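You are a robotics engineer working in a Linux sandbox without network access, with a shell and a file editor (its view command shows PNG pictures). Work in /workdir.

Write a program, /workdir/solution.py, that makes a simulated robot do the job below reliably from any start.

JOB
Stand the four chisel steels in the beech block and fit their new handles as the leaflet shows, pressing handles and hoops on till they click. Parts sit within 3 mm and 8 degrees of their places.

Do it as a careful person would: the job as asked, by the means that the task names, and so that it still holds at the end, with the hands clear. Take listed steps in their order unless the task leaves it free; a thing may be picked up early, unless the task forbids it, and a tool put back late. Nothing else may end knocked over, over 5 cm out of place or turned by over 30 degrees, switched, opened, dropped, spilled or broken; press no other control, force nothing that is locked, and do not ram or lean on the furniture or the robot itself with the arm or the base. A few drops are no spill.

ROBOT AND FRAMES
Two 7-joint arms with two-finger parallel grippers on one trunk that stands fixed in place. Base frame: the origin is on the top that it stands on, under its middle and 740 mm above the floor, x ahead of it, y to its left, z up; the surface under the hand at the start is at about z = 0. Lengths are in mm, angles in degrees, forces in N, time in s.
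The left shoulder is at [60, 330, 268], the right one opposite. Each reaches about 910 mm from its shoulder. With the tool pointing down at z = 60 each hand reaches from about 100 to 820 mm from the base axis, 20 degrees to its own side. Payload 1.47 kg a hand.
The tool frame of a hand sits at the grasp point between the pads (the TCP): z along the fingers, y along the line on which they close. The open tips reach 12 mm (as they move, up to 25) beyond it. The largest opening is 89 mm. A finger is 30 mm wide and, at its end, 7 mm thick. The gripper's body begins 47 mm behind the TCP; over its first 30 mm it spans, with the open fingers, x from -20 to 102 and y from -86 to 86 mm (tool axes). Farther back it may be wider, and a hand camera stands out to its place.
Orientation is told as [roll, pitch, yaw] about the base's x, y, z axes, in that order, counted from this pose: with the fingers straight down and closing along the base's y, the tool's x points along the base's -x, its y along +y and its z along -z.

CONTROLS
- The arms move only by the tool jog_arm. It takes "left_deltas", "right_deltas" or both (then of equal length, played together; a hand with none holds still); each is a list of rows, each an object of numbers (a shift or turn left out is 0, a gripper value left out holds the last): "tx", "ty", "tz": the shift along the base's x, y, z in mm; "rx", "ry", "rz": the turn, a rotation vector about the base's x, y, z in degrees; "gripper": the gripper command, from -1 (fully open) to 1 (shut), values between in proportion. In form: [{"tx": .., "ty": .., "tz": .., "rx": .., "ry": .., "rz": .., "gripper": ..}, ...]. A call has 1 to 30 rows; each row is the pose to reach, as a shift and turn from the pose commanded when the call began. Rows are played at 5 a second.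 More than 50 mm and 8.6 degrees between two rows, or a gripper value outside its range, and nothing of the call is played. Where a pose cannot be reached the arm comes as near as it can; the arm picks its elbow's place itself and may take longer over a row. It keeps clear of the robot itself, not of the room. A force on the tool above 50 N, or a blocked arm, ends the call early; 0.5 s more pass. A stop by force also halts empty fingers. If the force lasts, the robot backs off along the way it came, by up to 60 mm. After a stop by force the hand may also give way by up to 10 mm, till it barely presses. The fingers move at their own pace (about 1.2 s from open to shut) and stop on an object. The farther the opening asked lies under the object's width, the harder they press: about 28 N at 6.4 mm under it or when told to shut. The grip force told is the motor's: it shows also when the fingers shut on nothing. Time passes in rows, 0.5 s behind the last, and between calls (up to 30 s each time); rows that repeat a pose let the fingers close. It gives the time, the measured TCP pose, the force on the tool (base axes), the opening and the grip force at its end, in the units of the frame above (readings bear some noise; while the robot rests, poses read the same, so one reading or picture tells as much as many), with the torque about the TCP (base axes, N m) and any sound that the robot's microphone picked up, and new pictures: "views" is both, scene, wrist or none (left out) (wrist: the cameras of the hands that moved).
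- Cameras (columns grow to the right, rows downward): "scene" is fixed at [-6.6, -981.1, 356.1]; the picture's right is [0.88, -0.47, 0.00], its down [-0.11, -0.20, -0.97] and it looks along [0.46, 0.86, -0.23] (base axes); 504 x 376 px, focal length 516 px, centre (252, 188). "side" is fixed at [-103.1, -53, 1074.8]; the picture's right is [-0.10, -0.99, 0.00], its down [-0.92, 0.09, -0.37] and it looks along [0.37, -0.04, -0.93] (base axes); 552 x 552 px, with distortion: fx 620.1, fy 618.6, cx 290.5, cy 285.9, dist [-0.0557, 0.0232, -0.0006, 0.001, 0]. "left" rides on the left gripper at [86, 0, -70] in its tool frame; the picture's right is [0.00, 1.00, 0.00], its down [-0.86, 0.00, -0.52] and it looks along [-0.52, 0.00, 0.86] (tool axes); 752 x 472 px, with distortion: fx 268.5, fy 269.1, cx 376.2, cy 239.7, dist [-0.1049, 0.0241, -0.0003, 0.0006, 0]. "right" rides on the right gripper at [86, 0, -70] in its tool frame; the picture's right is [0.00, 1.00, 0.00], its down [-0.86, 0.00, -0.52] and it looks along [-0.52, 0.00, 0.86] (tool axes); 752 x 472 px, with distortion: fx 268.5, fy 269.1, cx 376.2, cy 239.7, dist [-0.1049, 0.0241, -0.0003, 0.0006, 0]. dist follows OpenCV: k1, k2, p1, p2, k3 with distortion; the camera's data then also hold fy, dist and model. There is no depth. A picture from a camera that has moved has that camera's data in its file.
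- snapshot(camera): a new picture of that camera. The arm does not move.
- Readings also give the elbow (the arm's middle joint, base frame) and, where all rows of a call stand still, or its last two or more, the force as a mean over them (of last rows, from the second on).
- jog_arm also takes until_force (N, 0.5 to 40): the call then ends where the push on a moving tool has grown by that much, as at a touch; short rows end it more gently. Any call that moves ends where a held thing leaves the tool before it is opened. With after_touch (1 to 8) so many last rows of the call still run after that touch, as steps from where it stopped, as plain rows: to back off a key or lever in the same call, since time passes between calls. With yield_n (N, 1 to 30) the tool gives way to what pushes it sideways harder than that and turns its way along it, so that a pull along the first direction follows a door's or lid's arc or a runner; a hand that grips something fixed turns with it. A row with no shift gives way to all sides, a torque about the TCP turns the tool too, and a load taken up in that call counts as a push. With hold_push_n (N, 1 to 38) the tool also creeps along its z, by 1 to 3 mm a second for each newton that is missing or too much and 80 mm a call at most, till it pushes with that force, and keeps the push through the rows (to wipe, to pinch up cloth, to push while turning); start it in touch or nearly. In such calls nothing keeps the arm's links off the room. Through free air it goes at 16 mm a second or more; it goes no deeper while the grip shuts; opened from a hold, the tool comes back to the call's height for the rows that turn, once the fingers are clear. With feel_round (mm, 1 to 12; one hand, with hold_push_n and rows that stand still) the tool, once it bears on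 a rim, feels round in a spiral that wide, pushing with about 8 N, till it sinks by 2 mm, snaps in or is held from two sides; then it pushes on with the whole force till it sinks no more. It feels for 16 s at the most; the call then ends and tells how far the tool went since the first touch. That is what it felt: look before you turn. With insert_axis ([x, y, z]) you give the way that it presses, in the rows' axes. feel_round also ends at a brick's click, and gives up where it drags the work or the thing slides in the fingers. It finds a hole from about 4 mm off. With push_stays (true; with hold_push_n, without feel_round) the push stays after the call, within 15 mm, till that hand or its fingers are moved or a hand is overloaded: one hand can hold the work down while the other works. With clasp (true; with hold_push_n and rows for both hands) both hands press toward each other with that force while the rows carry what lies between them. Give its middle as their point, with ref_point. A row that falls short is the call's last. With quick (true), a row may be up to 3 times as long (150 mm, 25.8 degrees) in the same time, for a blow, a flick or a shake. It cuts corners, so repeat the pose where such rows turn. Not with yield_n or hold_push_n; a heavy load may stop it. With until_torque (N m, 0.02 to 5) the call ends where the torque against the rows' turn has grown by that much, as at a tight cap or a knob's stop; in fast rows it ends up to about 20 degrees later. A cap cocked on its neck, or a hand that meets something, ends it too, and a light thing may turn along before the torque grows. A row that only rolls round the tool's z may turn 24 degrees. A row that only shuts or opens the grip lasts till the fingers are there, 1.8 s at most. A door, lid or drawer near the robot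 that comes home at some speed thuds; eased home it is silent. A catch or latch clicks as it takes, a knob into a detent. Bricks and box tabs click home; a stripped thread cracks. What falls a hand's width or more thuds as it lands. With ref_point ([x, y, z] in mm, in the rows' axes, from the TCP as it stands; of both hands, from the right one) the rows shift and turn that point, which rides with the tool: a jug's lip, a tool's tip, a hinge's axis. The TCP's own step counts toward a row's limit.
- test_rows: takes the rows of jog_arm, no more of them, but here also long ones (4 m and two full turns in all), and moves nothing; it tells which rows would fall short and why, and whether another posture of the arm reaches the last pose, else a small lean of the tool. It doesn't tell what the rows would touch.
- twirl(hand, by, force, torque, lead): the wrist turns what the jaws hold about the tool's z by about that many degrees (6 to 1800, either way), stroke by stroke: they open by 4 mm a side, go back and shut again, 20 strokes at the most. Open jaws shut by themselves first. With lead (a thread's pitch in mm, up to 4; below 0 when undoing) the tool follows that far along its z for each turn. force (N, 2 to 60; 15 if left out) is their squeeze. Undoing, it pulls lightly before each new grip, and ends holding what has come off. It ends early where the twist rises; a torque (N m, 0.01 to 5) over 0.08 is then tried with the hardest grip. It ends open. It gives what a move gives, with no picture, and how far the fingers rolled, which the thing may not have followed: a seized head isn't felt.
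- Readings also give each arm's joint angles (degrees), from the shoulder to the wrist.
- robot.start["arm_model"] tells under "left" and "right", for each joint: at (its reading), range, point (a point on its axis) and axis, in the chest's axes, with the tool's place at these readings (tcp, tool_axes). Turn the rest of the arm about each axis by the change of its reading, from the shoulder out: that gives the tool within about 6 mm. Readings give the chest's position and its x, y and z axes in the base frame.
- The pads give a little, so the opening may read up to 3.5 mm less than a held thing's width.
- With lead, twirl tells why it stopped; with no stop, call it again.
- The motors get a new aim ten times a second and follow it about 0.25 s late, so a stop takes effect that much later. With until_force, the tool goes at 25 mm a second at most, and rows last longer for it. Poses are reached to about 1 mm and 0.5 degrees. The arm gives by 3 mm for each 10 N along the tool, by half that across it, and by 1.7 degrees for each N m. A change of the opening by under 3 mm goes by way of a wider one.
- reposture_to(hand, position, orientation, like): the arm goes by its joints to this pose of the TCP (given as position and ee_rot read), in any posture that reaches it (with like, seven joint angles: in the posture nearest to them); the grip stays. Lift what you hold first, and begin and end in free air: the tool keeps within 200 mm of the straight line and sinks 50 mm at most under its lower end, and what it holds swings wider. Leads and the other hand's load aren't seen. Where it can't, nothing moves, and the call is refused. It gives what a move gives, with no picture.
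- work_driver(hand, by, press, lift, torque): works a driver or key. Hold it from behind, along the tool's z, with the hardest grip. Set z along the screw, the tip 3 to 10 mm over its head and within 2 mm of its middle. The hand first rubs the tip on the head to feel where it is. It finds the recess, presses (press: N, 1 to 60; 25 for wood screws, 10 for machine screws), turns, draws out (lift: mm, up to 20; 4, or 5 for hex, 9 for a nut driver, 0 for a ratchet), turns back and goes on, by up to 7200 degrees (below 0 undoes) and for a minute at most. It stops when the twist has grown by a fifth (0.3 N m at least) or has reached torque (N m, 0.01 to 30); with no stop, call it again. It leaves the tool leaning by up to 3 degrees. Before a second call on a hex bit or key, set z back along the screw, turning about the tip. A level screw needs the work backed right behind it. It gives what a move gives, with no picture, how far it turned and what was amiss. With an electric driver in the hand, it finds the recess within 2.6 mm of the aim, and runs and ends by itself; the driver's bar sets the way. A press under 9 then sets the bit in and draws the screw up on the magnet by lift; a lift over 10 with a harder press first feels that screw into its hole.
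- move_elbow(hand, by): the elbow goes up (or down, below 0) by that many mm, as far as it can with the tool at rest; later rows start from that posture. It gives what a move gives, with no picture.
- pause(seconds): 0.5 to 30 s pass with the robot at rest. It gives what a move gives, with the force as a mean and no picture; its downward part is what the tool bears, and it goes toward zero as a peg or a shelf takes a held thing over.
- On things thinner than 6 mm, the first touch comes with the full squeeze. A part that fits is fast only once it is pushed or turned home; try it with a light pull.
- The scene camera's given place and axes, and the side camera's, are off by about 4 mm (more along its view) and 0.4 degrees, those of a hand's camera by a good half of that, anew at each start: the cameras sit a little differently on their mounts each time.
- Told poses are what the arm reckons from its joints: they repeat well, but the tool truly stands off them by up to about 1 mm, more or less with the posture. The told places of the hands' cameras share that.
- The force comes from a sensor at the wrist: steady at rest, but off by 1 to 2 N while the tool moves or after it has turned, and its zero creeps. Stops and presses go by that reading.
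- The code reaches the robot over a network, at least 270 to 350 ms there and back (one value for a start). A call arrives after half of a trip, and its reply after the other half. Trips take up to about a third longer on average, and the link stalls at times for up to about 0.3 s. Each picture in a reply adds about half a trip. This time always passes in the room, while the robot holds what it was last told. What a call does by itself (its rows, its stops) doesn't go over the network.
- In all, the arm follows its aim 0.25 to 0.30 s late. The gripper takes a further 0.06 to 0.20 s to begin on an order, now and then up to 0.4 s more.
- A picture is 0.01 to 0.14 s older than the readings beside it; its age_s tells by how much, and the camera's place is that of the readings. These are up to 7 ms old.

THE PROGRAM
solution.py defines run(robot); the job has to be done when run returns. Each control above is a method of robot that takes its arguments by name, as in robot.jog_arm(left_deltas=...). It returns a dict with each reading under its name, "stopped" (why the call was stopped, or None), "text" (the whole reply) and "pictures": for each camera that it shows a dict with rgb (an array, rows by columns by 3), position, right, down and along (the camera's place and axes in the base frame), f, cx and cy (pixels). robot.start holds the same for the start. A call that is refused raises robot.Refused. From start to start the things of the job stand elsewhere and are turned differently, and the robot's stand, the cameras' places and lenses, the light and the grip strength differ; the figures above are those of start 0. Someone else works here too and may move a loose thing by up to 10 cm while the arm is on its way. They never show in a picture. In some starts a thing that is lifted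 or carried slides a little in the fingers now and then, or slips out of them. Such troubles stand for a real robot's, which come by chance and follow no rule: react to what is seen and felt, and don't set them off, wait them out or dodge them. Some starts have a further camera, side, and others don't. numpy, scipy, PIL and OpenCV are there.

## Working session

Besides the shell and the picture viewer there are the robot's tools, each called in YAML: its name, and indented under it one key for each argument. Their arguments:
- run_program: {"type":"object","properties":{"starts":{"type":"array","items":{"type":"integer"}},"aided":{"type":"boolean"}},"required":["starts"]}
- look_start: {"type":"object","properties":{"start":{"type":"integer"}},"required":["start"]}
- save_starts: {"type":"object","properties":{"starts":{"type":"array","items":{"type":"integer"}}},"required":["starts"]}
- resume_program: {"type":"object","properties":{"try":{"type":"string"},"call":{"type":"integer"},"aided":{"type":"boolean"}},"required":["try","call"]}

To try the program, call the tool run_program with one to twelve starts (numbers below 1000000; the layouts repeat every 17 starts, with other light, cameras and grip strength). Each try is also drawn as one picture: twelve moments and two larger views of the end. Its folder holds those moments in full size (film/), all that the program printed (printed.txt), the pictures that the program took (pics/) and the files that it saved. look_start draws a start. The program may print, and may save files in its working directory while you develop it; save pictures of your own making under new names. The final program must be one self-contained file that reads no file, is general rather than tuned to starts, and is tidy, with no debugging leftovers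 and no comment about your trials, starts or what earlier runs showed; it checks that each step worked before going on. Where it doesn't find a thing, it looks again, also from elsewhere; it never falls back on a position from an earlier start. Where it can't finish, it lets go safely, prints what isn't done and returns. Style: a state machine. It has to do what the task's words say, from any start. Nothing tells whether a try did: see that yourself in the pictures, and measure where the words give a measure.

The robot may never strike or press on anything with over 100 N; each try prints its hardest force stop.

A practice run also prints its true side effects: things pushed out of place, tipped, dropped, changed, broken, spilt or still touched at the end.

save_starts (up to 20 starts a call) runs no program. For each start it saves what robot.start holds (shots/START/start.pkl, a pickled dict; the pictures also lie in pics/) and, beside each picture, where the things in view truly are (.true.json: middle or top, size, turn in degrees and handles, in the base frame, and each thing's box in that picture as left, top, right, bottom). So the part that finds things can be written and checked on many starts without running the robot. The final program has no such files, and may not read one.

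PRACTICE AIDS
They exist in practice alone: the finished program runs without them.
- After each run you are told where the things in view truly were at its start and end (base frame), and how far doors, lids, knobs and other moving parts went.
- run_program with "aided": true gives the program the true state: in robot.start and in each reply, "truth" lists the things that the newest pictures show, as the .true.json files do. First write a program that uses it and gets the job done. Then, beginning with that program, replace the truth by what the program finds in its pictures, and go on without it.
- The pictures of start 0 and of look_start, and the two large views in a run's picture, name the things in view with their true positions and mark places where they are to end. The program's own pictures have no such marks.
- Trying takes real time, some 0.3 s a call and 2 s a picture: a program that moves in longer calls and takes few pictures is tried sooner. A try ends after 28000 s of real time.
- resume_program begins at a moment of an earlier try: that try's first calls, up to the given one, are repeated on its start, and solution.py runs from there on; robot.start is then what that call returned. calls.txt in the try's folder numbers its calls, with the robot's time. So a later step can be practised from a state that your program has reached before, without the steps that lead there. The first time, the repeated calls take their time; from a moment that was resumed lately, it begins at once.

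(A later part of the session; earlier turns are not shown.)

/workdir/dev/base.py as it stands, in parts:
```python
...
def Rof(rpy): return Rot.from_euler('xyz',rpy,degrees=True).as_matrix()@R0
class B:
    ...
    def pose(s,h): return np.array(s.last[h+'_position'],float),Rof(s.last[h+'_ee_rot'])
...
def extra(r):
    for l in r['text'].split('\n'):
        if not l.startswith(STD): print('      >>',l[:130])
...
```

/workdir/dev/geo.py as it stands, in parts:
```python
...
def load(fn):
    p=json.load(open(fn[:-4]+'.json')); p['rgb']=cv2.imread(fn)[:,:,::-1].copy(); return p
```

```bash
cd /workdir; ls; ls dev runs shots | head -80; cat dev/base.py; cat dev/geo.py; cat dev/mont.py; cat dev/ls_truth.py
```

```text
dev
pics
runs
shots
solution.py
start0
dev:
base.py
geo.py
ls_truth.py
mont.py

runs:
002_start2
003_start0
004_start2
006_start4
007_start4
008_start4
009_start4
010_start10

shots:
0
1
10
11
12
13
14
15
16
17
18
19
2
20
21
22
23
24
25
26
27
28
29
3
30
31
32
33
4
5
6
7
8
9
import numpy as np, cv2, pickle, os
from scipy.spatial.transform import Rotation as Rot
R0=np.diag([-1.,1.,-1.])
def Rof(rpy): return Rot.from_euler('xyz',rpy,degrees=True).as_matrix()@R0
class B:
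    def __init__(s,robot):
        s.r=robot; s.last=robot.start; s.n=0
        s.cmd={h:(np.array(s.last[h+'_position'],float),Rof(s.last[h+'_ee_rot'])) for h in('left','right')}
    def pose(s,h): return np.array(s.last[h+'_position'],float),Rof(s.last[h+'_ee_rot'])
    def move(s,h,p=None,R=None,g=None,step=40,astep=8,views=None,hold=0,**kw):
        p0,Ra=s.cmd[h]
        p=p0 if p is None else np.array(p,float); R=Ra if R is None else R
        rv=Rot.from_matrix(R@Ra.T).as_rotvec(degrees=True)
        n=int(max(1,np.ceil(np.linalg.norm(p-p0)/step),np.ceil(np.linalg.norm(rv)/astep)))
        if n+hold>30:
            s.move(h,(p+p0)/2,Rot.from_rotvec(rv/2,degrees=True).as_matrix()@Ra,g,step,astep)
            return s.move(h,p,R,g,step,astep,views,hold,**kw)
        rows=[]
        for i in list(range(1,n+1))+[n]*hold:
            d=(p-p0)*i/n; r=rv*i/n
            row=dict(tx=d[0],ty=d[1],tz=d[2],rx=r[0],ry=r[1],rz=r[2])
            if g is not None: row['gripper']=g
            rows.append({k:float(v) for k,v in row.items()})
        if views: kw['views']=views
        s.last=s.r.jog_arm(**{h+'_deltas':rows},**kw)
        s.cmd[h]=(p,R)
        if s.last['stopped'] or 'out of reach' in s.last['text']: s.cmd[h]=s.pose(h)
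        L=s.last
        print(h[0],np.round(p,1),'at',L[h+'_position'],L[h+'_ee_rot'],'F',L[h+'_wrist_force'],'w',L[h+'_gripper_width'],L[h+'_grip_force'],'t',L['t'],'J',np.round(L[h+'_joint angles']).astype(int)); extra(L)
        return s.last
    def snap(s,cam,name=None):
        r=s.r.snapshot(camera=cam); p=r['pictures'][cam]
        if name: pickle.dump({k:v for k,v in r.items()},open(name+'.pkl','wb'))
        return p
    def camat(s,h,c,target,yaw=0,**kw):
        c=np.array(c,float); d=np.array(target,float)-c; d/=np.linalg.norm(d)
        yaw=np.degrees(np.arctan2(d[1],d[0])); el=np.degrees(np.arccos(-d[2]))
        R=Rof([0,-(el-31.1),yaw])
        return s.move(h,c-R@np.array([86,0,-70.]),R,**kw)

    def truth(s,name,near=None):
        T=[t for t in s.last.get('truth',[]) if name in t['name']]
        if near is not None: T.sort(key=lambda t:np.linalg.norm(np.array(t['centre'][:2])-near[:2])); T=T[:1]
        for t in T: print('   TRUTH',t['name'],t['centre'],t['yaw'],t['tilt'],t['foot_top_z'])
def G(w): return 1-2*w/89.
STD=('t:','left_','right_','chest','left joints','right joints','stops so far')
def extra(r):
    for l in r['text'].split('\n'):
        if not l.startswith(STD): print('      >>',l[:130])
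def repo(b,h,p,rpy,like=None):
    try:
        kw={} if like is None else dict(like=like)
        b.last=b.r.reposture_to(hand=h,position=p,orientation=rpy,**kw)
        b.cmd[h]=(np.array(p,float),Rof(rpy)); L=b.last
        print('REPO',h,p,rpy,like,'at',L[h+'_position'],L[h+'_ee_rot'],'t',L['t'],'J',L[h+'_joint angles']); extra(L)
    except b.r.Refused as e: print('REFUSED',e)
import numpy as np, cv2, pickle, json
def K(p): return np.array([[p['f'],0,p['cx']],[0,p.get('fy',p['f']),p['cy']],[0,0,1.]])
def D(p): return np.array(p.get('dist',[0,0,0,0,0]),float)
def RC(p):
    M=np.array([p['right'],p['down'],p['along']],float); u,_,v=np.linalg.svd(M); return u@v
def ray(p,uv):
    uv=np.array(uv,float).reshape(-1,1,2)
    n=cv2.undistortPointsIter(uv,K(p),D(p),None,None,(3,50,1e-9)).reshape(-1,2)
    d=np.c_[n,np.ones(len(n))]@RC(p); return d/np.linalg.norm(d,axis=1)[:,None]
def proj(p,X):
    X=np.array(X,float).reshape(-1,3); c=(X-np.array(p['position']))@RC(p).T
    return cv2.projectPoints(c,np.zeros(3),np.zeros(3),K(p),D(p))[0].reshape(-1,2)
def onz(p,uv,z):
    d=ray(p,uv); o=np.array(p['position']); return o+d*((z-o[2])/d[:,2])[:,None]
def tri(obs):
    A=np.zeros((3,3));b=np.zeros(3)
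    for p,uv in obs:
        d=ray(p,uv)[0]; M=np.eye(3)-np.outer(d,d); A+=M; b+=M@np.array(p['position'])
    return np.linalg.solve(A,b)
def load(fn):
    p=json.load(open(fn[:-4]+'.json')); p['rgb']=cv2.imread(fn)[:,:,::-1].copy(); return p
import sys,cv2,numpy as np
def mont(files,cols,out,scale=1.0):
    ims=[cv2.imread(f) if isinstance(f,str) else f for f in files]
    ims=[cv2.resize(i,None,fx=scale,fy=scale,interpolation=cv2.INTER_AREA if scale<1 else cv2.INTER_CUBIC) for i in ims]
    h=max(i.shape[0] for i in ims); w=max(i.shape[1] for i in ims)
    rows=(len(ims)+cols-1)//cols
    M=np.zeros((rows*h,cols*w,3),np.uint8)
    for k,i in enumerate(ims):
        M[(k//cols)*h:(k//cols)*h+i.shape[0],(k%cols)*w:(k%cols)*w+i.shape[1]]=i
    cv2.imwrite(out,M)
if __name__=='__main__':
    mont(sys.argv[4:],int(sys.argv[2]),sys.argv[1],float(sys.argv[3]))
import json,glob,sys,pickle
for s in range(17,34):
    T={}
    for f in sorted(glob.glob(f'shots/{s}/pics/*.true.json')):
        for t in json.load(open(f))['things']:
            T[(t['name'],tuple(t['centre']))]=t
    st=pickle.load(open(f'shots/{s}/start.pkl','rb'))
    print('== start',s,len(T),list(st['pictures']),st['left_position'],st['right_position'],st['left_ee_rot'],st['right_ee_rot'],st['chest position'])
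    for k in sorted(T):
        t=T[k]; print('  ',t['name'].ljust(22),t['centre'],t['size'],'yaw',t['yaw'],'tilt',t['tilt'],t['foot_top_z'], {kk:vv for kk,vv in t.items() if kk not in ('name','centre','size','yaw','tilt','foot_top_z','box')} or '')
```

View /workdir/start0/pics/000_side.png

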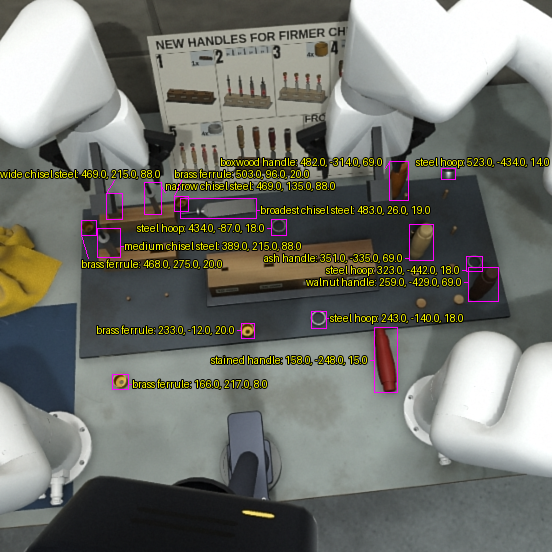

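View /workdir/start0/pics/000_scene.png

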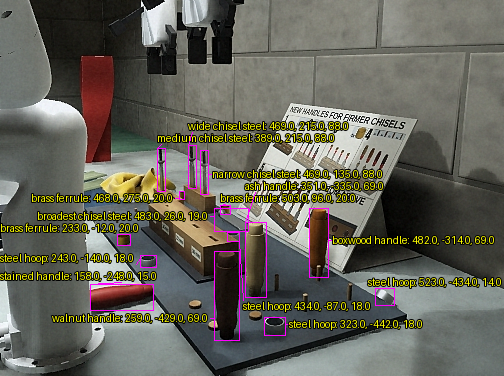

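```bash
cd /workdir; python3 - <<'E'
import json,glob,pickle
for s in range(0,17):
    T={}
    for ss in (s,s+17):
      for f in sorted(glob.glob(f'shots/{ss}/pics/*.true.json')):
        for t in json.load(open(f))['things']:
            T[(t['name'],tuple(int(round(c/5)) for c in t['centre']))]=t
    st=pickle.load(open(f'shots/{s}/start.pkl','rb'))
    out=[]
    for k in sorted(T):
        t=T[k]; n=t['name'].replace(' chisel steel','').replace('brass ferrule','F').replace('steel hoop','H').replace(' handle','')
        out.append('%s(%d,%d,%d%s)'%(n,*t['centre'],'' if t['tilt']<4 else ' t%d y%d'%(t['tilt'],t['yaw'])))
    print(s,len(T),' '.join(out))
E
python3 -c "
import json;d=json.load(open('/workdir/shots/0/pics/000_side.true.json'));print(d.keys());print(d['things'][:2]);print({k:v for k,v in d.items() if k!='things'})"
```

```text
0 16 ash(351,-335,69) boxwood(482,-314,69) F(166,217,8) F(233,-12,20) F(468,275,20) F(503,96,20) broadest(483,26,19 t86 y-176) medium(389,215,88) narrow(469,135,88) stained(158,-248,15 t88 y-92) H(243,-140,18) H(323,-442,18) H(434,-87,18) H(523,-434,14 t40 y-63) walnut(259,-429,69) wide(469,215,88)
1 16 ash(123,-9,57) boxwood(515,-101,57) F(200,133,20) F(314,557,8) F(379,509,20) F(397,153,20) broadest(458,86,19 t86 y-175) medium(339,465,88) narrow(419,385,88) stained(459,-139,69) H(90,-209,6) H(172,219,18) H(364,84,18) H(410,57,18) walnut(382,-140,69) wide(419,465,88)
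2 17 ash(458,-448,15 t87 y175) boxwood(453,-257,69) F(231,63,20) F(423,69,20) F(462,177,20) F(562,328,8) broadest(506,377,17 t78 y-94) medium(389,315,88) narrow(469,235,88) stained(565,-251,57) H(208,-340,14 t43 y30) H(247,-43,18) H(414,-127,18) H(522,-326,14 t42 y-21) H(523,-326,14 t42 y-21) walnut(375,-249,69) wide(469,315,88)
3 16 ash(443,-261,69) boxwood(218,-109,69) F(217,329,20) F(427,365,20) F(491,109,20) F(526,243,14 t39 y-76) broadest(249,96,20 t89 y-148) medium(389,315,88) narrow(469,235,88) stained(293,-238,69) H(251,-444,6) H(398,-429,6 t180 y4) H(461,-85,18) H(463,-142,18) walnut(472,-371,69) wide(469,315,88)
4 16 ash(220,-319,69) boxwood(247,-133,69) F(235,259,20) F(340,263,20) F(388,358,20) F(466,17,20) broadest(423,187,19 t86 y170) medium(389,315,88) narrow(469,235,88) stained(232,-49,69) H(252,-397,14 t43 y73) H(339,-198,18) H(437,-376,18) H(445,-251,18) walnut(462,-74,69) wide(469,315,88)
5 16 ash(157,-128,15 t89 y78) boxwood(424,-391,69) F(171,44,8) F(271,304,12 t90 y-1) F(288,92,20) F(393,281,20) broadest(234,-37,16 t94 y-51) medium(389,215,88) narrow(469,135,88) stained(430,-182,69) H(152,-225,6) H(181,-311,6) H(249,-366,18) H(470,-485,18) walnut(225,-481,69) wide(469,215,88)
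6 16 ash(534,-252,57) boxwood(496,-133,69) F(242,198,20) F(251,-27,20) F(263,346,20) F(422,13,20) broadest(217,154,15 t90 y-123) medium(389,315,88) narrow(469,235,88) stained(171,-171,57) H(182,-341,6 t180 y-85) H(244,-96,18) H(371,-220,18) H(471,-340,18) walnut(433,-47,69) wide(469,315,88)
7 16 ash(447,-117,69) boxwood(464,-238,69) F(156,203,8) F(171,86,8) F(525,162,13 t45 y63) F(546,209,8) broadest(502,301,10 t90 y-99) medium(389,215,88) narrow(469,135,88) stained(466,-59,69) H(208,-309,14 t43 y37) H(220,-146,18) H(244,-484,18) H(414,-284,18) walnut(463,-183,69) wide(469,215,88)
8 16 ash(139,66,57) boxwood(413,-89,69) F(201,386,20) F(340,417,20) F(420,216,20) F(517,371,8) broadest(404,484,12 t93 y11) medium(339,365,88) narrow(419,285,88) stained(370,-198,69) H(84,-210,6) H(200,8,18) H(216,-348,14 t39 y32) H(334,-144,18) walnut(452,-331,69) wide(419,365,88)
9 16 ash(326,-194,69) boxwood(432,136,69) F(163,367,8) F(201,119,8) F(397,536,20) F(533,464,8) broadest(434,217,21 t89 y133) medium(389,465,88) narrow(469,385,88) stained(329,-49,69) H(125,211,6) H(229,68,18) H(412,-143,18) H(436,-295,6) walnut(174,64,57) wide(469,465,88)
10 16 ash(461,-72,69) boxwood(531,-418,57) F(227,-107,20) F(283,252,20) F(344,165,20) F(530,298,11 t90 y-53) broadest(457,272,19 t86 y70) medium(391,215,88) narrow(471,135,88) stained(385,-371,69) H(117,-199,6) H(336,-487,18) H(418,-179,18) H(450,-471,18) walnut(486,-290,69) wide(471,215,88)
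11 16 ash(133,12,57) boxwood(393,-143,69) F(124,137,8) F(191,9,20) F(293,333,20) F(405,13,20) broadest(220,314,19 t86 y49) medium(339,315,88) narrow(419,235,88) stained(393,-34,69) H(173,-122,18) H(202,-343,18) H(271,-384,18) H(420,-433,6) walnut(514,-297,57) wide(419,315,88)
12 16 ash(226,79,69) boxwood(442,-31,69) F(169,424,8) F(179,149,8) F(448,505,8) F(512,319,20) broadest(442,238,19 t86 y36) medium(389,415,88) narrow(469,335,88) stained(161,-179,57) H(141,81,6) H(204,29,13 t33 y-95) H(231,-81,18) H(256,-250,18) walnut(470,81,69) wide(469,415,88)
13 16 ash(510,-61,69) boxwood(187,-103,57) F(185,388,8) F(205,118,14 t42 y-52) F(285,447,20) F(445,112,20) broadest(487,29,19 t86 y-27) medium(389,415,88) narrow(469,335,88) stained(175,82,19 t98 y-67) H(223,-293,14 t40 y100) H(237,-20,18) H(330,-255,18) H(485,-242,18) walnut(324,-311,57) wide(469,415,88)
14 17 ash(368,-326,69) beech handling block(285,-150,41) boxwood(371,-176,69) F(139,-60,8) F(268,251,13 t38 y-150) F(334,214,20) F(429,-159,20) broadest(161,-141,15 t90 y-142) medium(339,165,88) narrow(419,85,88) stained(371,-256,69) H(25,-441,6) H(107,-123,6) H(378,-119,18) H(456,-270,18) walnut(224,-527,69) wide(419,165,88)
15 16 ash(220,-233,69) boxwood(232,-434,69) F(166,225,8) F(175,50,8) F(201,285,8) F(332,138,20) broadest(318,277,21 t89 y-162) medium(389,265,88) narrow(469,185,88) stained(500,45,69) H(139,-103,6) H(235,8,18) H(328,-454,6) H(508,-55,18) walnut(573,-501,15 t88 y-81) wide(469,265,88)
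16 16 ash(281,-196,69) boxwood(43,-96,15 t88 y139) F(130,88,8) F(248,324,20) F(278,430,20) F(399,161,20) broadest(569,433,7 t86 y-52) medium(339,365,88) narrow(419,285,88) stained(380,-332,69) H(158,2,14 t46 y-103) H(379,115,18) H(426,-64,18) H(556,-208,6) walnut(205,-323,27 t88 y96) wide(419,365,88)
dict_keys(['time_s', 'things'])
[{'name': 'narrow chisel steel', 'centre': [469.0, 135.0, 88.0], 'size': [19.0, 19.0, 144.0], 'yaw': -90.0, 'tilt': 1, 'foot_top_z': [16.0, 160.0], 'box': [144, 182, 161, 214]}, {'name': 'brass ferrule', 'centre': [468.0, 275.0, 20.0], 'size': [23.0, 23.0, 16.0], 'yaw': -151.0, 'tilt': 0, 'foot_top_z': [12.0, 28.0], 'box': [81, 220, 96, 235]}]
{'time_s': 0.0}
```

```bash
cd /workdir; python3 - <<'E'
import pickle,pprint
st=pickle.load(open('shots/0/start.pkl','rb'))
print(st.keys())
pprint.pprint(st['arm_model'],width=200)
for k,p in st['pictures'].items(): print(k,{a:b for a,b in p.items() if a!='rgb'})
print(st['text'])
E
ls runs/*/pics | head -100; cat runs/010_start10/calls.txt | head -20
```

```text
dict_keys(['stopped', 'text', 't', 'left_position', 'left_ee_rot', 'left_wrist_force', 'left_wrist_torque', 'left_gripper_width', 'left_grip_force', 'left_joint angles', 'left_elbow', 'right_position', 'right_ee_rot', 'right_wrist_force', 'right_wrist_torque', 'right_gripper_width', 'right_grip_force', 'right_joint angles', 'right_elbow', 'chest position', 'chest axes', 'pictures', 'arm_model'])
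{'left': {'at': [61.08, -23.59, -22.41, 118.58, -8.83, 83.52, -138.57],
          'axis': [[0.0, 0.0, -1.0], [0.8753, 0.4836, 0.0], [0.1935, -0.3503, -0.9164], [0.6402, 0.7529, -0.1526], [-0.7454, 0.6569, 0.1135], [0.6612, 0.7502, 0.0], [0.0004, -0.0004, 1.0]],
          'point': [[60.0, 330.0, 0.0], [60.0, 330.0, 0.0], [3.3, 432.6, 268.6], [42.3, 403.4, 288.0], [312.0, 181.6, 325.2], [312.0, 181.6, 325.2], [369.0, 131.4, 228.1]],
          'range': [[-175.0, 175.0], [-116.0, 118.0], [-175.0, 175.0], [-3.0, 181.0], [-175.0, 175.0], [-95.0, 178.0], [-175.0, 175.0]],
          'slides': [False, False, False, False, False, False, False],
          'tcp': [368.9, 131.4, 78.3],
          'tool_axes': [[-1.0, -0.0007, 0.0004], [-0.0007, 1.0, 0.0004], [-0.0004, 0.0004, -1.0]]},
 'right': {'at': [62.67, -35.69, -24.47, 121.94, -13.99, 91.18, -137.9],
           'axis': [[0.0, 0.0, 1.0], [-0.8883, 0.4592, 0.0], [-0.2679, -0.5183, 0.8122], [-0.6541, 0.7167, 0.2416], [0.742, 0.6701, 0.0211], [-0.6702, 0.7422, 0.0], [0.0004, 0.0003, -1.0]],
           'point': [[60.0, -330.0, 0.0], [60.0, -330.0, 0.0], [-18.5, -481.9, 238.0], [18.6, -457.4, 265.9], [284.2, -242.8, 348.3], [284.2, -242.8, 348.3], [340.6, -191.9, 251.3]],
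           'range': [[-175.0, 175.0], [-116.0, 118.0], [-175.0, 175.0], [-3.0, 181.0], [-175.0, 175.0], [-95.0, 178.0], [-175.0, 175.0]],
           'slides': [False, False, False, False, False, False, False],
           'tcp': [340.6, -191.8, 101.5],
           'tool_axes': [[-1.0, 0.0003, -0.0004], [0.0003, 1.0, 0.0003], [0.0004, 0.0003, -1.0]]}}
scene {'position': array([  -6.6, -981.1,  356.1]), 'right': array([ 0.8826, -0.4701,  0.    ]), 'down': array([-0.1078, -0.2024, -0.9733]), 'along': array([ 0.4576,  0.8591, -0.2293]), 'f': 516.5, 'cx': 252.0, 'cy': 188.0, 'age_s': 0.049}
right {'position': array([ 255.5, -192.3,  438.2]), 'right': array([ 7.e-04,  1.e+00, -9.e-04]), 'down': array([ 0.856 , -0.    ,  0.5168]), 'along': array([ 0.5168, -0.0011, -0.856 ]), 'f': 268.5, 'cx': 376.2, 'cy': 239.7, 'fy': 269.1, 'dist': array([-0.1049,  0.0241, -0.0003,  0.0006,  0.    ]), 'model': 'radial', 'age_s': 0.032}
left {'position': array([282.8, 130.7, 416.2]), 'right': array([-3.e-04,  1.e+00, -8.e-04]), 'down': array([8.563e-01, 7.000e-04, 5.164e-01]), 'along': array([ 5.164e-01, -5.000e-04, -8.563e-01]), 'f': 268.5, 'cx': 376.2, 'cy': 239.7, 'fy': 269.1, 'dist': array([-0.1049,  0.0241, -0.0003,  0.0006,  0.    ]), 'model': 'radial', 'age_s': 0.025}
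side {'position': array([-103.1,  -53. , 1074.8]), 'right': array([-0.1014, -0.9948,  0.    ]), 'down': array([-0.924 ,  0.0941, -0.3705]), 'along': array([ 0.3686, -0.0376, -0.9288]), 'f': 620.1, 'cx': 290.5, 'cy': 285.9, 'fy': 618.6, 'dist': array([-0.0557,  0.0232, -0.0006,  0.001 ,  0.    ]), 'model': 'radial', 'age_s': 0.044}
t: 0.0
left_position: [368.7, 131.5, 346.3]
left_ee_rot: [0.0, 0.0, 0.1]
left_wrist_force: [0.0, 0.0, 0.0]
left_wrist_torque: [0.0, 0.0, 0.0]
left_gripper_width: 88.9
left_grip_force: 0.1
left_joint angles: [61.1, -23.6, -22.4, 118.6, -8.8, 83.5, -138.6]
left_elbow: [41.9, 402.9, 556.0]
right_position: [340.7, -191.6, 369.5]
right_ee_rot: [0.0, 0.0, 0.0]
right_wrist_force: [0.0, 0.0, 0.0]
right_wrist_torque: [0.0, 0.0, 0.0]
right_gripper_width: 88.9
right_grip_force: 0.0
right_joint angles: [62.7, -35.7, -24.5, 121.9, -14.0, 91.2, -137.9]
right_elbow: [19.1, -457.1, 534.0]
chest position: [0.0, 0.0, 268.0]
chest axes: [[1.0, 0.0004, 0.0], [-0.0004, 1.0, 0.0], [0.0, 0.0, 1.0]]
runs/002_start2/pics:
000_left.json
000_left.png
000_right.json
000_right.png
000_scene.json
000_scene.png
000_side.json
000_side.png

runs/003_start0/pics:
000_left.json
000_left.png
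000_right.json
000_right.png
000_scene.json
000_scene.png
000_side.json
000_side.png
002_right.json
002_right.png
003_right.json
003_right.png
005_right.json
005_right.png
006_right.json
006_right.png
007_right.json
007_right.png
009_right.json
009_right.png
010_right.json
010_right.png
011_right.json
011_right.png
013_right.json
013_right.png
014_right.json
014_right.png
014_scene.json
014_scene.png
015_right.json
015_right.png
016_right.json
016_right.png
017_right.json
017_right.png

runs/004_start2/pics:
000_left.json
000_left.png
000_right.json
000_right.png
000_scene.json
000_scene.png
000_side.json
000_side.png
006_left.json
006_left.png
010_left.json
010_left.png
014_left.json
014_left.png
018_left.json
018_left.png
022_left.json
022_left.png
026_left.json
026_left.png
030_left.json
030_left.png
034_left.json
034_left.png
037_left.json
037_left.png
038_left.json
038_left.png
039_left.json
039_left.png
041_left.json
041_left.png
042_left.json
042_left.png
044_right.json
044_right.png
045_right.json
045_right.png
046_right.json
046_right.png
048_left.json
048_left.png
048_scene.json
048_scene.png
049_right.json
049_right.png
050_right.json
050_right.png

runs/006_start4/pics:
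000_left.json
1 3.2 s reposture_to
2 5.7 s jog_arm
3 6.9 s jog_arm
4 8.5 s jog_arm
5 10.5 s jog_arm
6 12.4 s jog_arm
7 16.0 s jog_arm
8 17.6 s jog_arm
9 19.1 s jog_arm
10 21.4 s jog_arm
11 23.1 s jog_arm
12 24.8 s jog_arm
13 26.7 s jog_arm
14 29.7 s jog_arm
15 33.4 s jog_arm
16 35.8 s jog_arm
17 37.2 s jog_arm
18 39.0 s jog_arm
19 40.6 s jog_arm
20 42.2 s jog_arm
```

```bash
cd /workdir; ls runs/00[6-9]*/pics runs/010*/pics | grep png | tr '\n' ' '; python3 dev/mont.py /tmp/m1.png 2 1 runs/003_start0/pics/002_right.png runs/003_start0/pics/005_right.png runs/003_start0/pics/009_right.png runs/003_start0/pics/013_right.png
```

```text
000_left.png 000_right.png 000_scene.png 000_side.png 009_left.png 011_left.png 015_left.png 017_left.png 019_left.png 022_left.png 025_left.png 027_left.png 032_left.png 033_left.png 036_left.png 038_left.png 046_left.png 047_left.png 050_left.png 051_left.png 054_left.png 057_left.png 063_left.png 065_left.png 067_left.png 069_left.png 054_left.png 063_left.png 076_left.png 078_left.png 080_left.png 036_right.png 053_right.png 063_right.png 078_right.png 079_right.png 082_right.png 000_left.png 000_right.png 000_scene.png 000_side.png 045_left.png 055_left.png 070_left.png 072_left.png 074_left.png 
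```

View /tmp/m1.png

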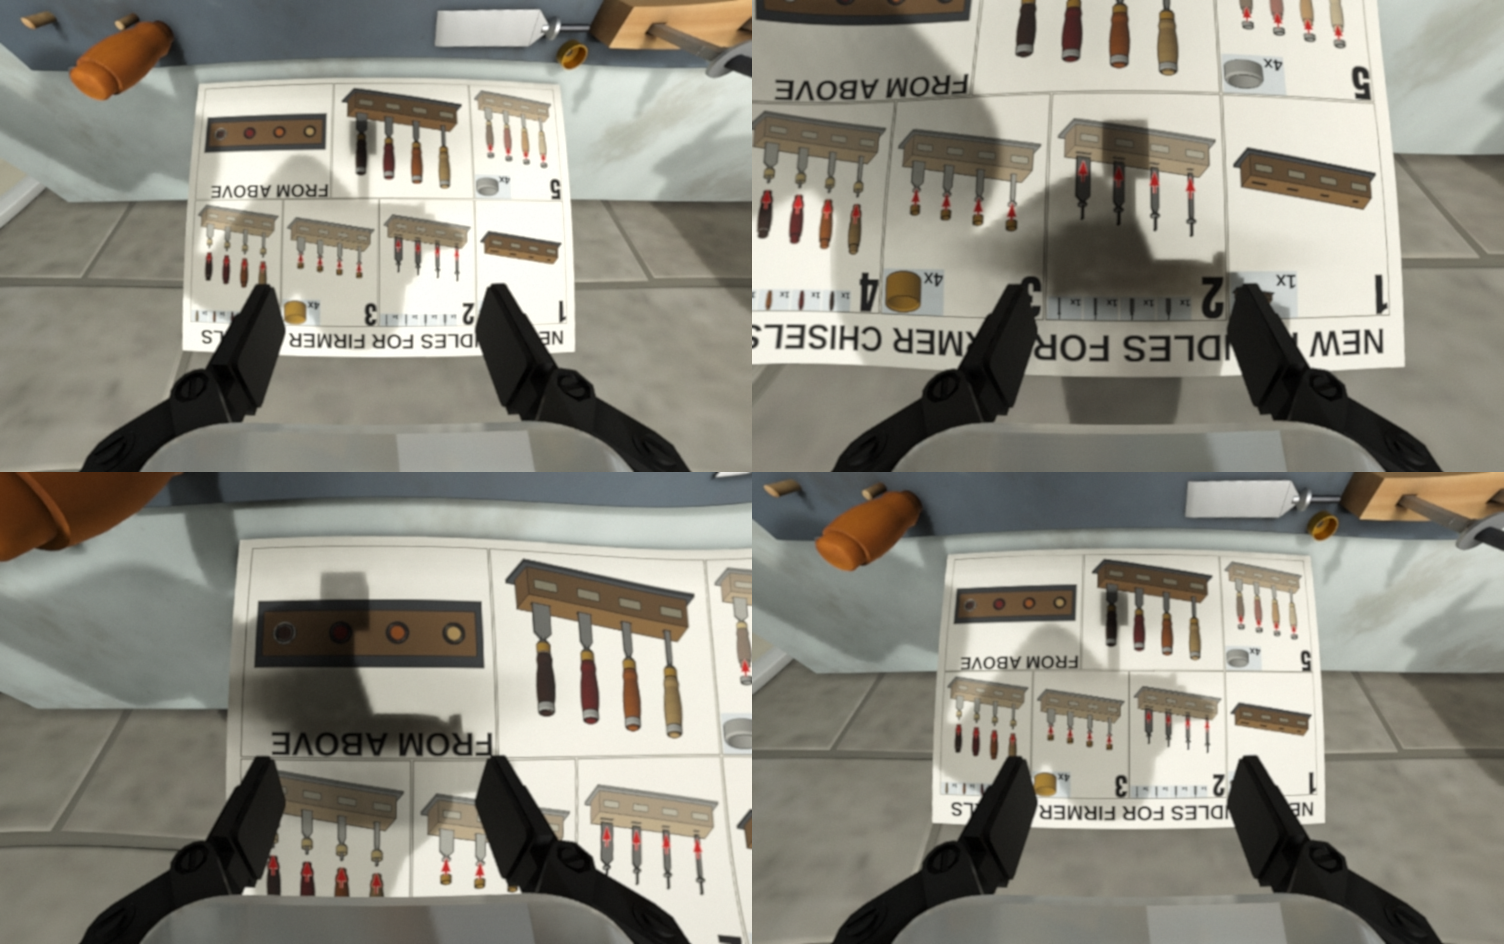

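```bash
cd /workdir; python3 dev/mont.py /tmp/m1.png 2 1 runs/006_start4/pics/009_left.png runs/006_start4/pics/015_left.png runs/006_start4/pics/022_left.png runs/006_start4/pics/032_left.png runs/006_start4/pics/050_left.png runs/006_start4/pics/065_left.png
```

```text
(no output)
```

View /tmp/m1.png

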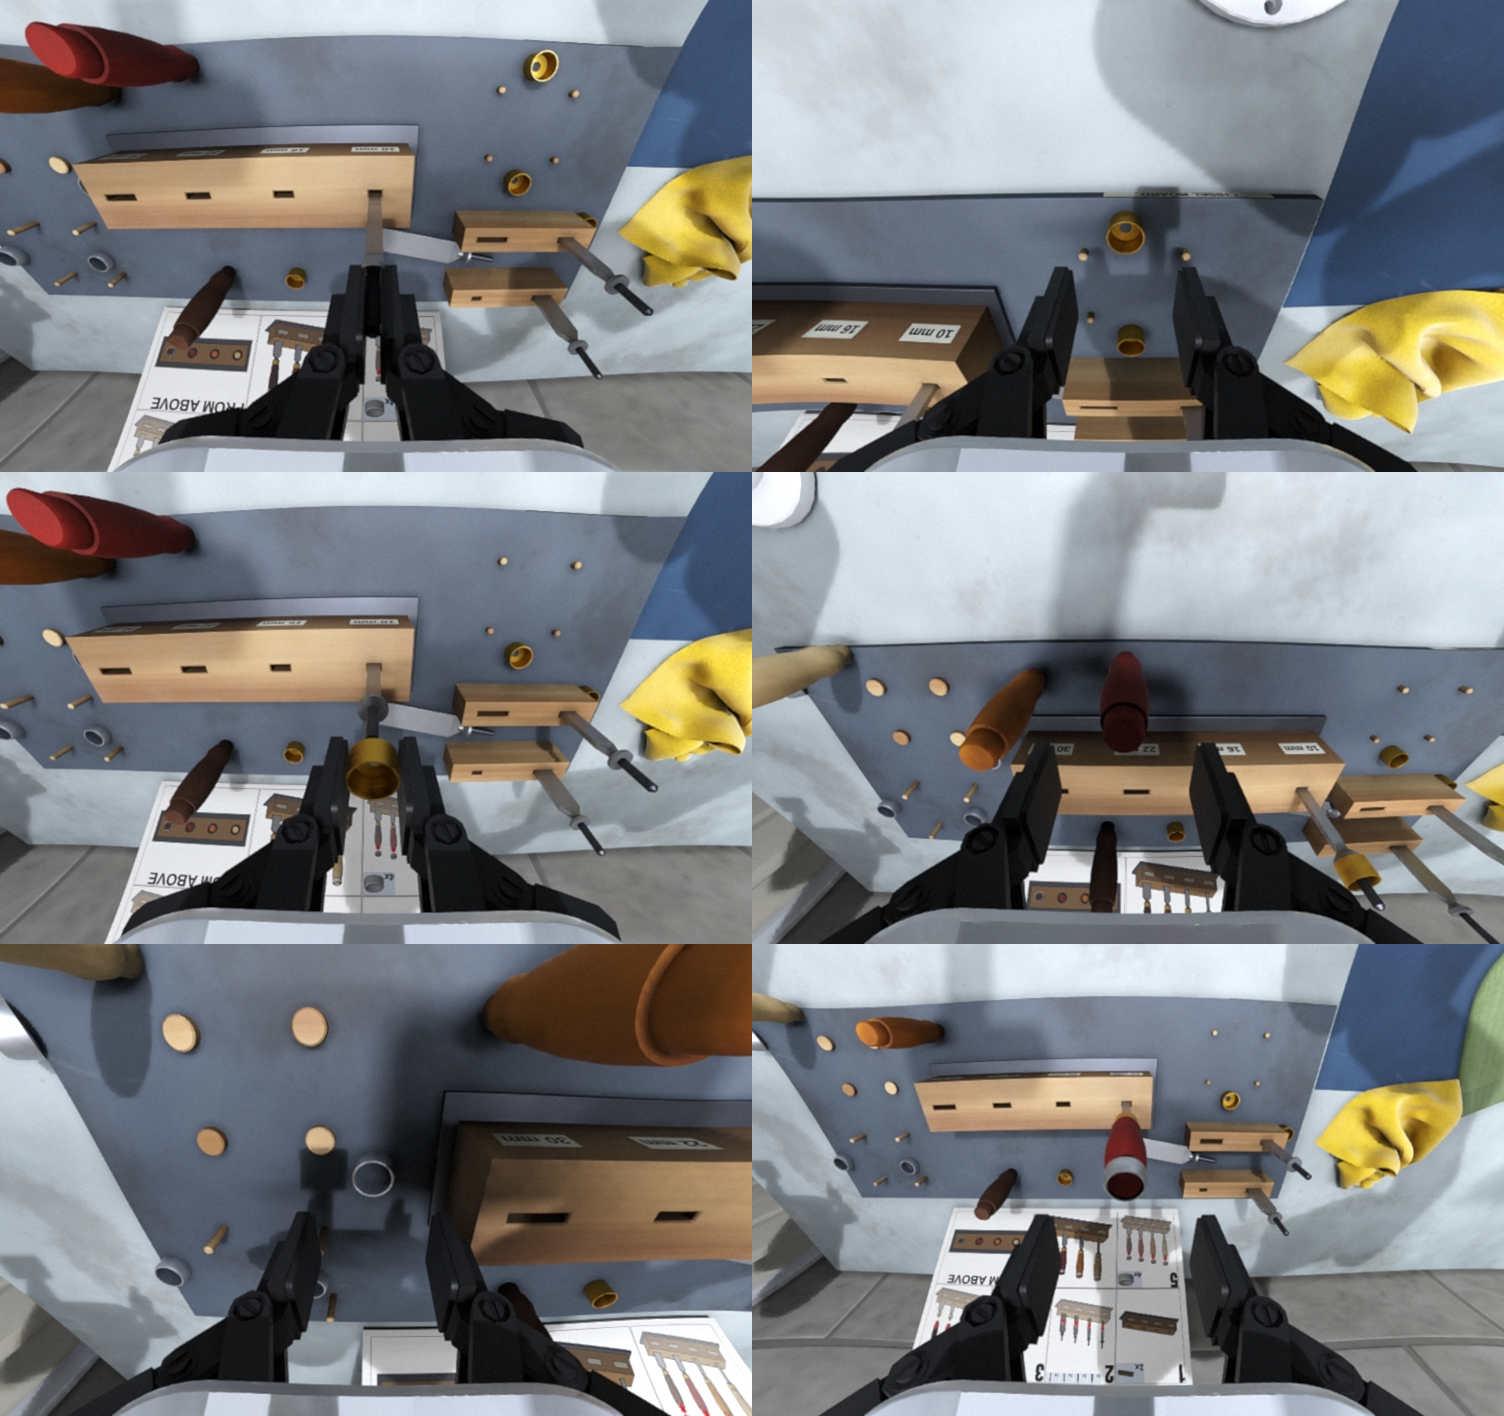

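```bash
cd /workdir; cat > solution.py <<'E'
import sys; sys.path.insert(0,'/workdir/dev')
from base import *
import time
POSES=[(330,160,240,0,0),(520,160,250,0,0),(520,430,240,0,0),(390,430,240,0,0),(220,590,240,0,90),(320,430,240,10,180),(250,170,240,15,180)]
def tool(tilt,yaw): return Rof([0,-tilt,yaw])
def run(robot):
    b=B(robot); t0=time.time()
    prev=None
    for x,y,z,tilt,yaw in POSES:
        goals={'left':(np.array([x,y,z],float),tool(tilt,yaw)),'right':(np.array([x,-y,z],float),tool(tilt,-yaw))}
        n=1;D={}
        for h,(p,R) in goals.items():
            p0,Ra=b.cmd[h]; rv=Rot.from_matrix(R@Ra.T).as_rotvec(degrees=True); D[h]=(p-p0,rv)
            n=max(n,int(np.ceil(np.linalg.norm(p-p0)/45)),int(np.ceil(np.linalg.norm(rv)/8)))
        rows={h+'_deltas':[dict(zip(('tx','ty','tz','rx','ry','rz'),map(float,np.r_[d,rv]*min(i,n)/n))) for i in range(1,n+2)] for h,(d,rv) in D.items()}
        t1=time.time(); r=robot.test_rows(**rows); t2=time.time()
        print('test',round(t2-t1,2),r['text'][:200].replace('\n','|'))
        b.last=L=robot.jog_arm(**rows,views='wrist'); b.cmd=dict(goals)
        if L['stopped'] or 'out of reach' in L['text']: b.cmd={h:b.pose(h) for h in goals}
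        print(round(time.time()-t2,1),L['t'],L['left_position'],L['right_position'],np.round(L['left_joint angles']),np.round(L['right_joint angles'])); extra(L)
    print('real',time.time()-t0,t0%1000)
E
```

```text
(no output)
```

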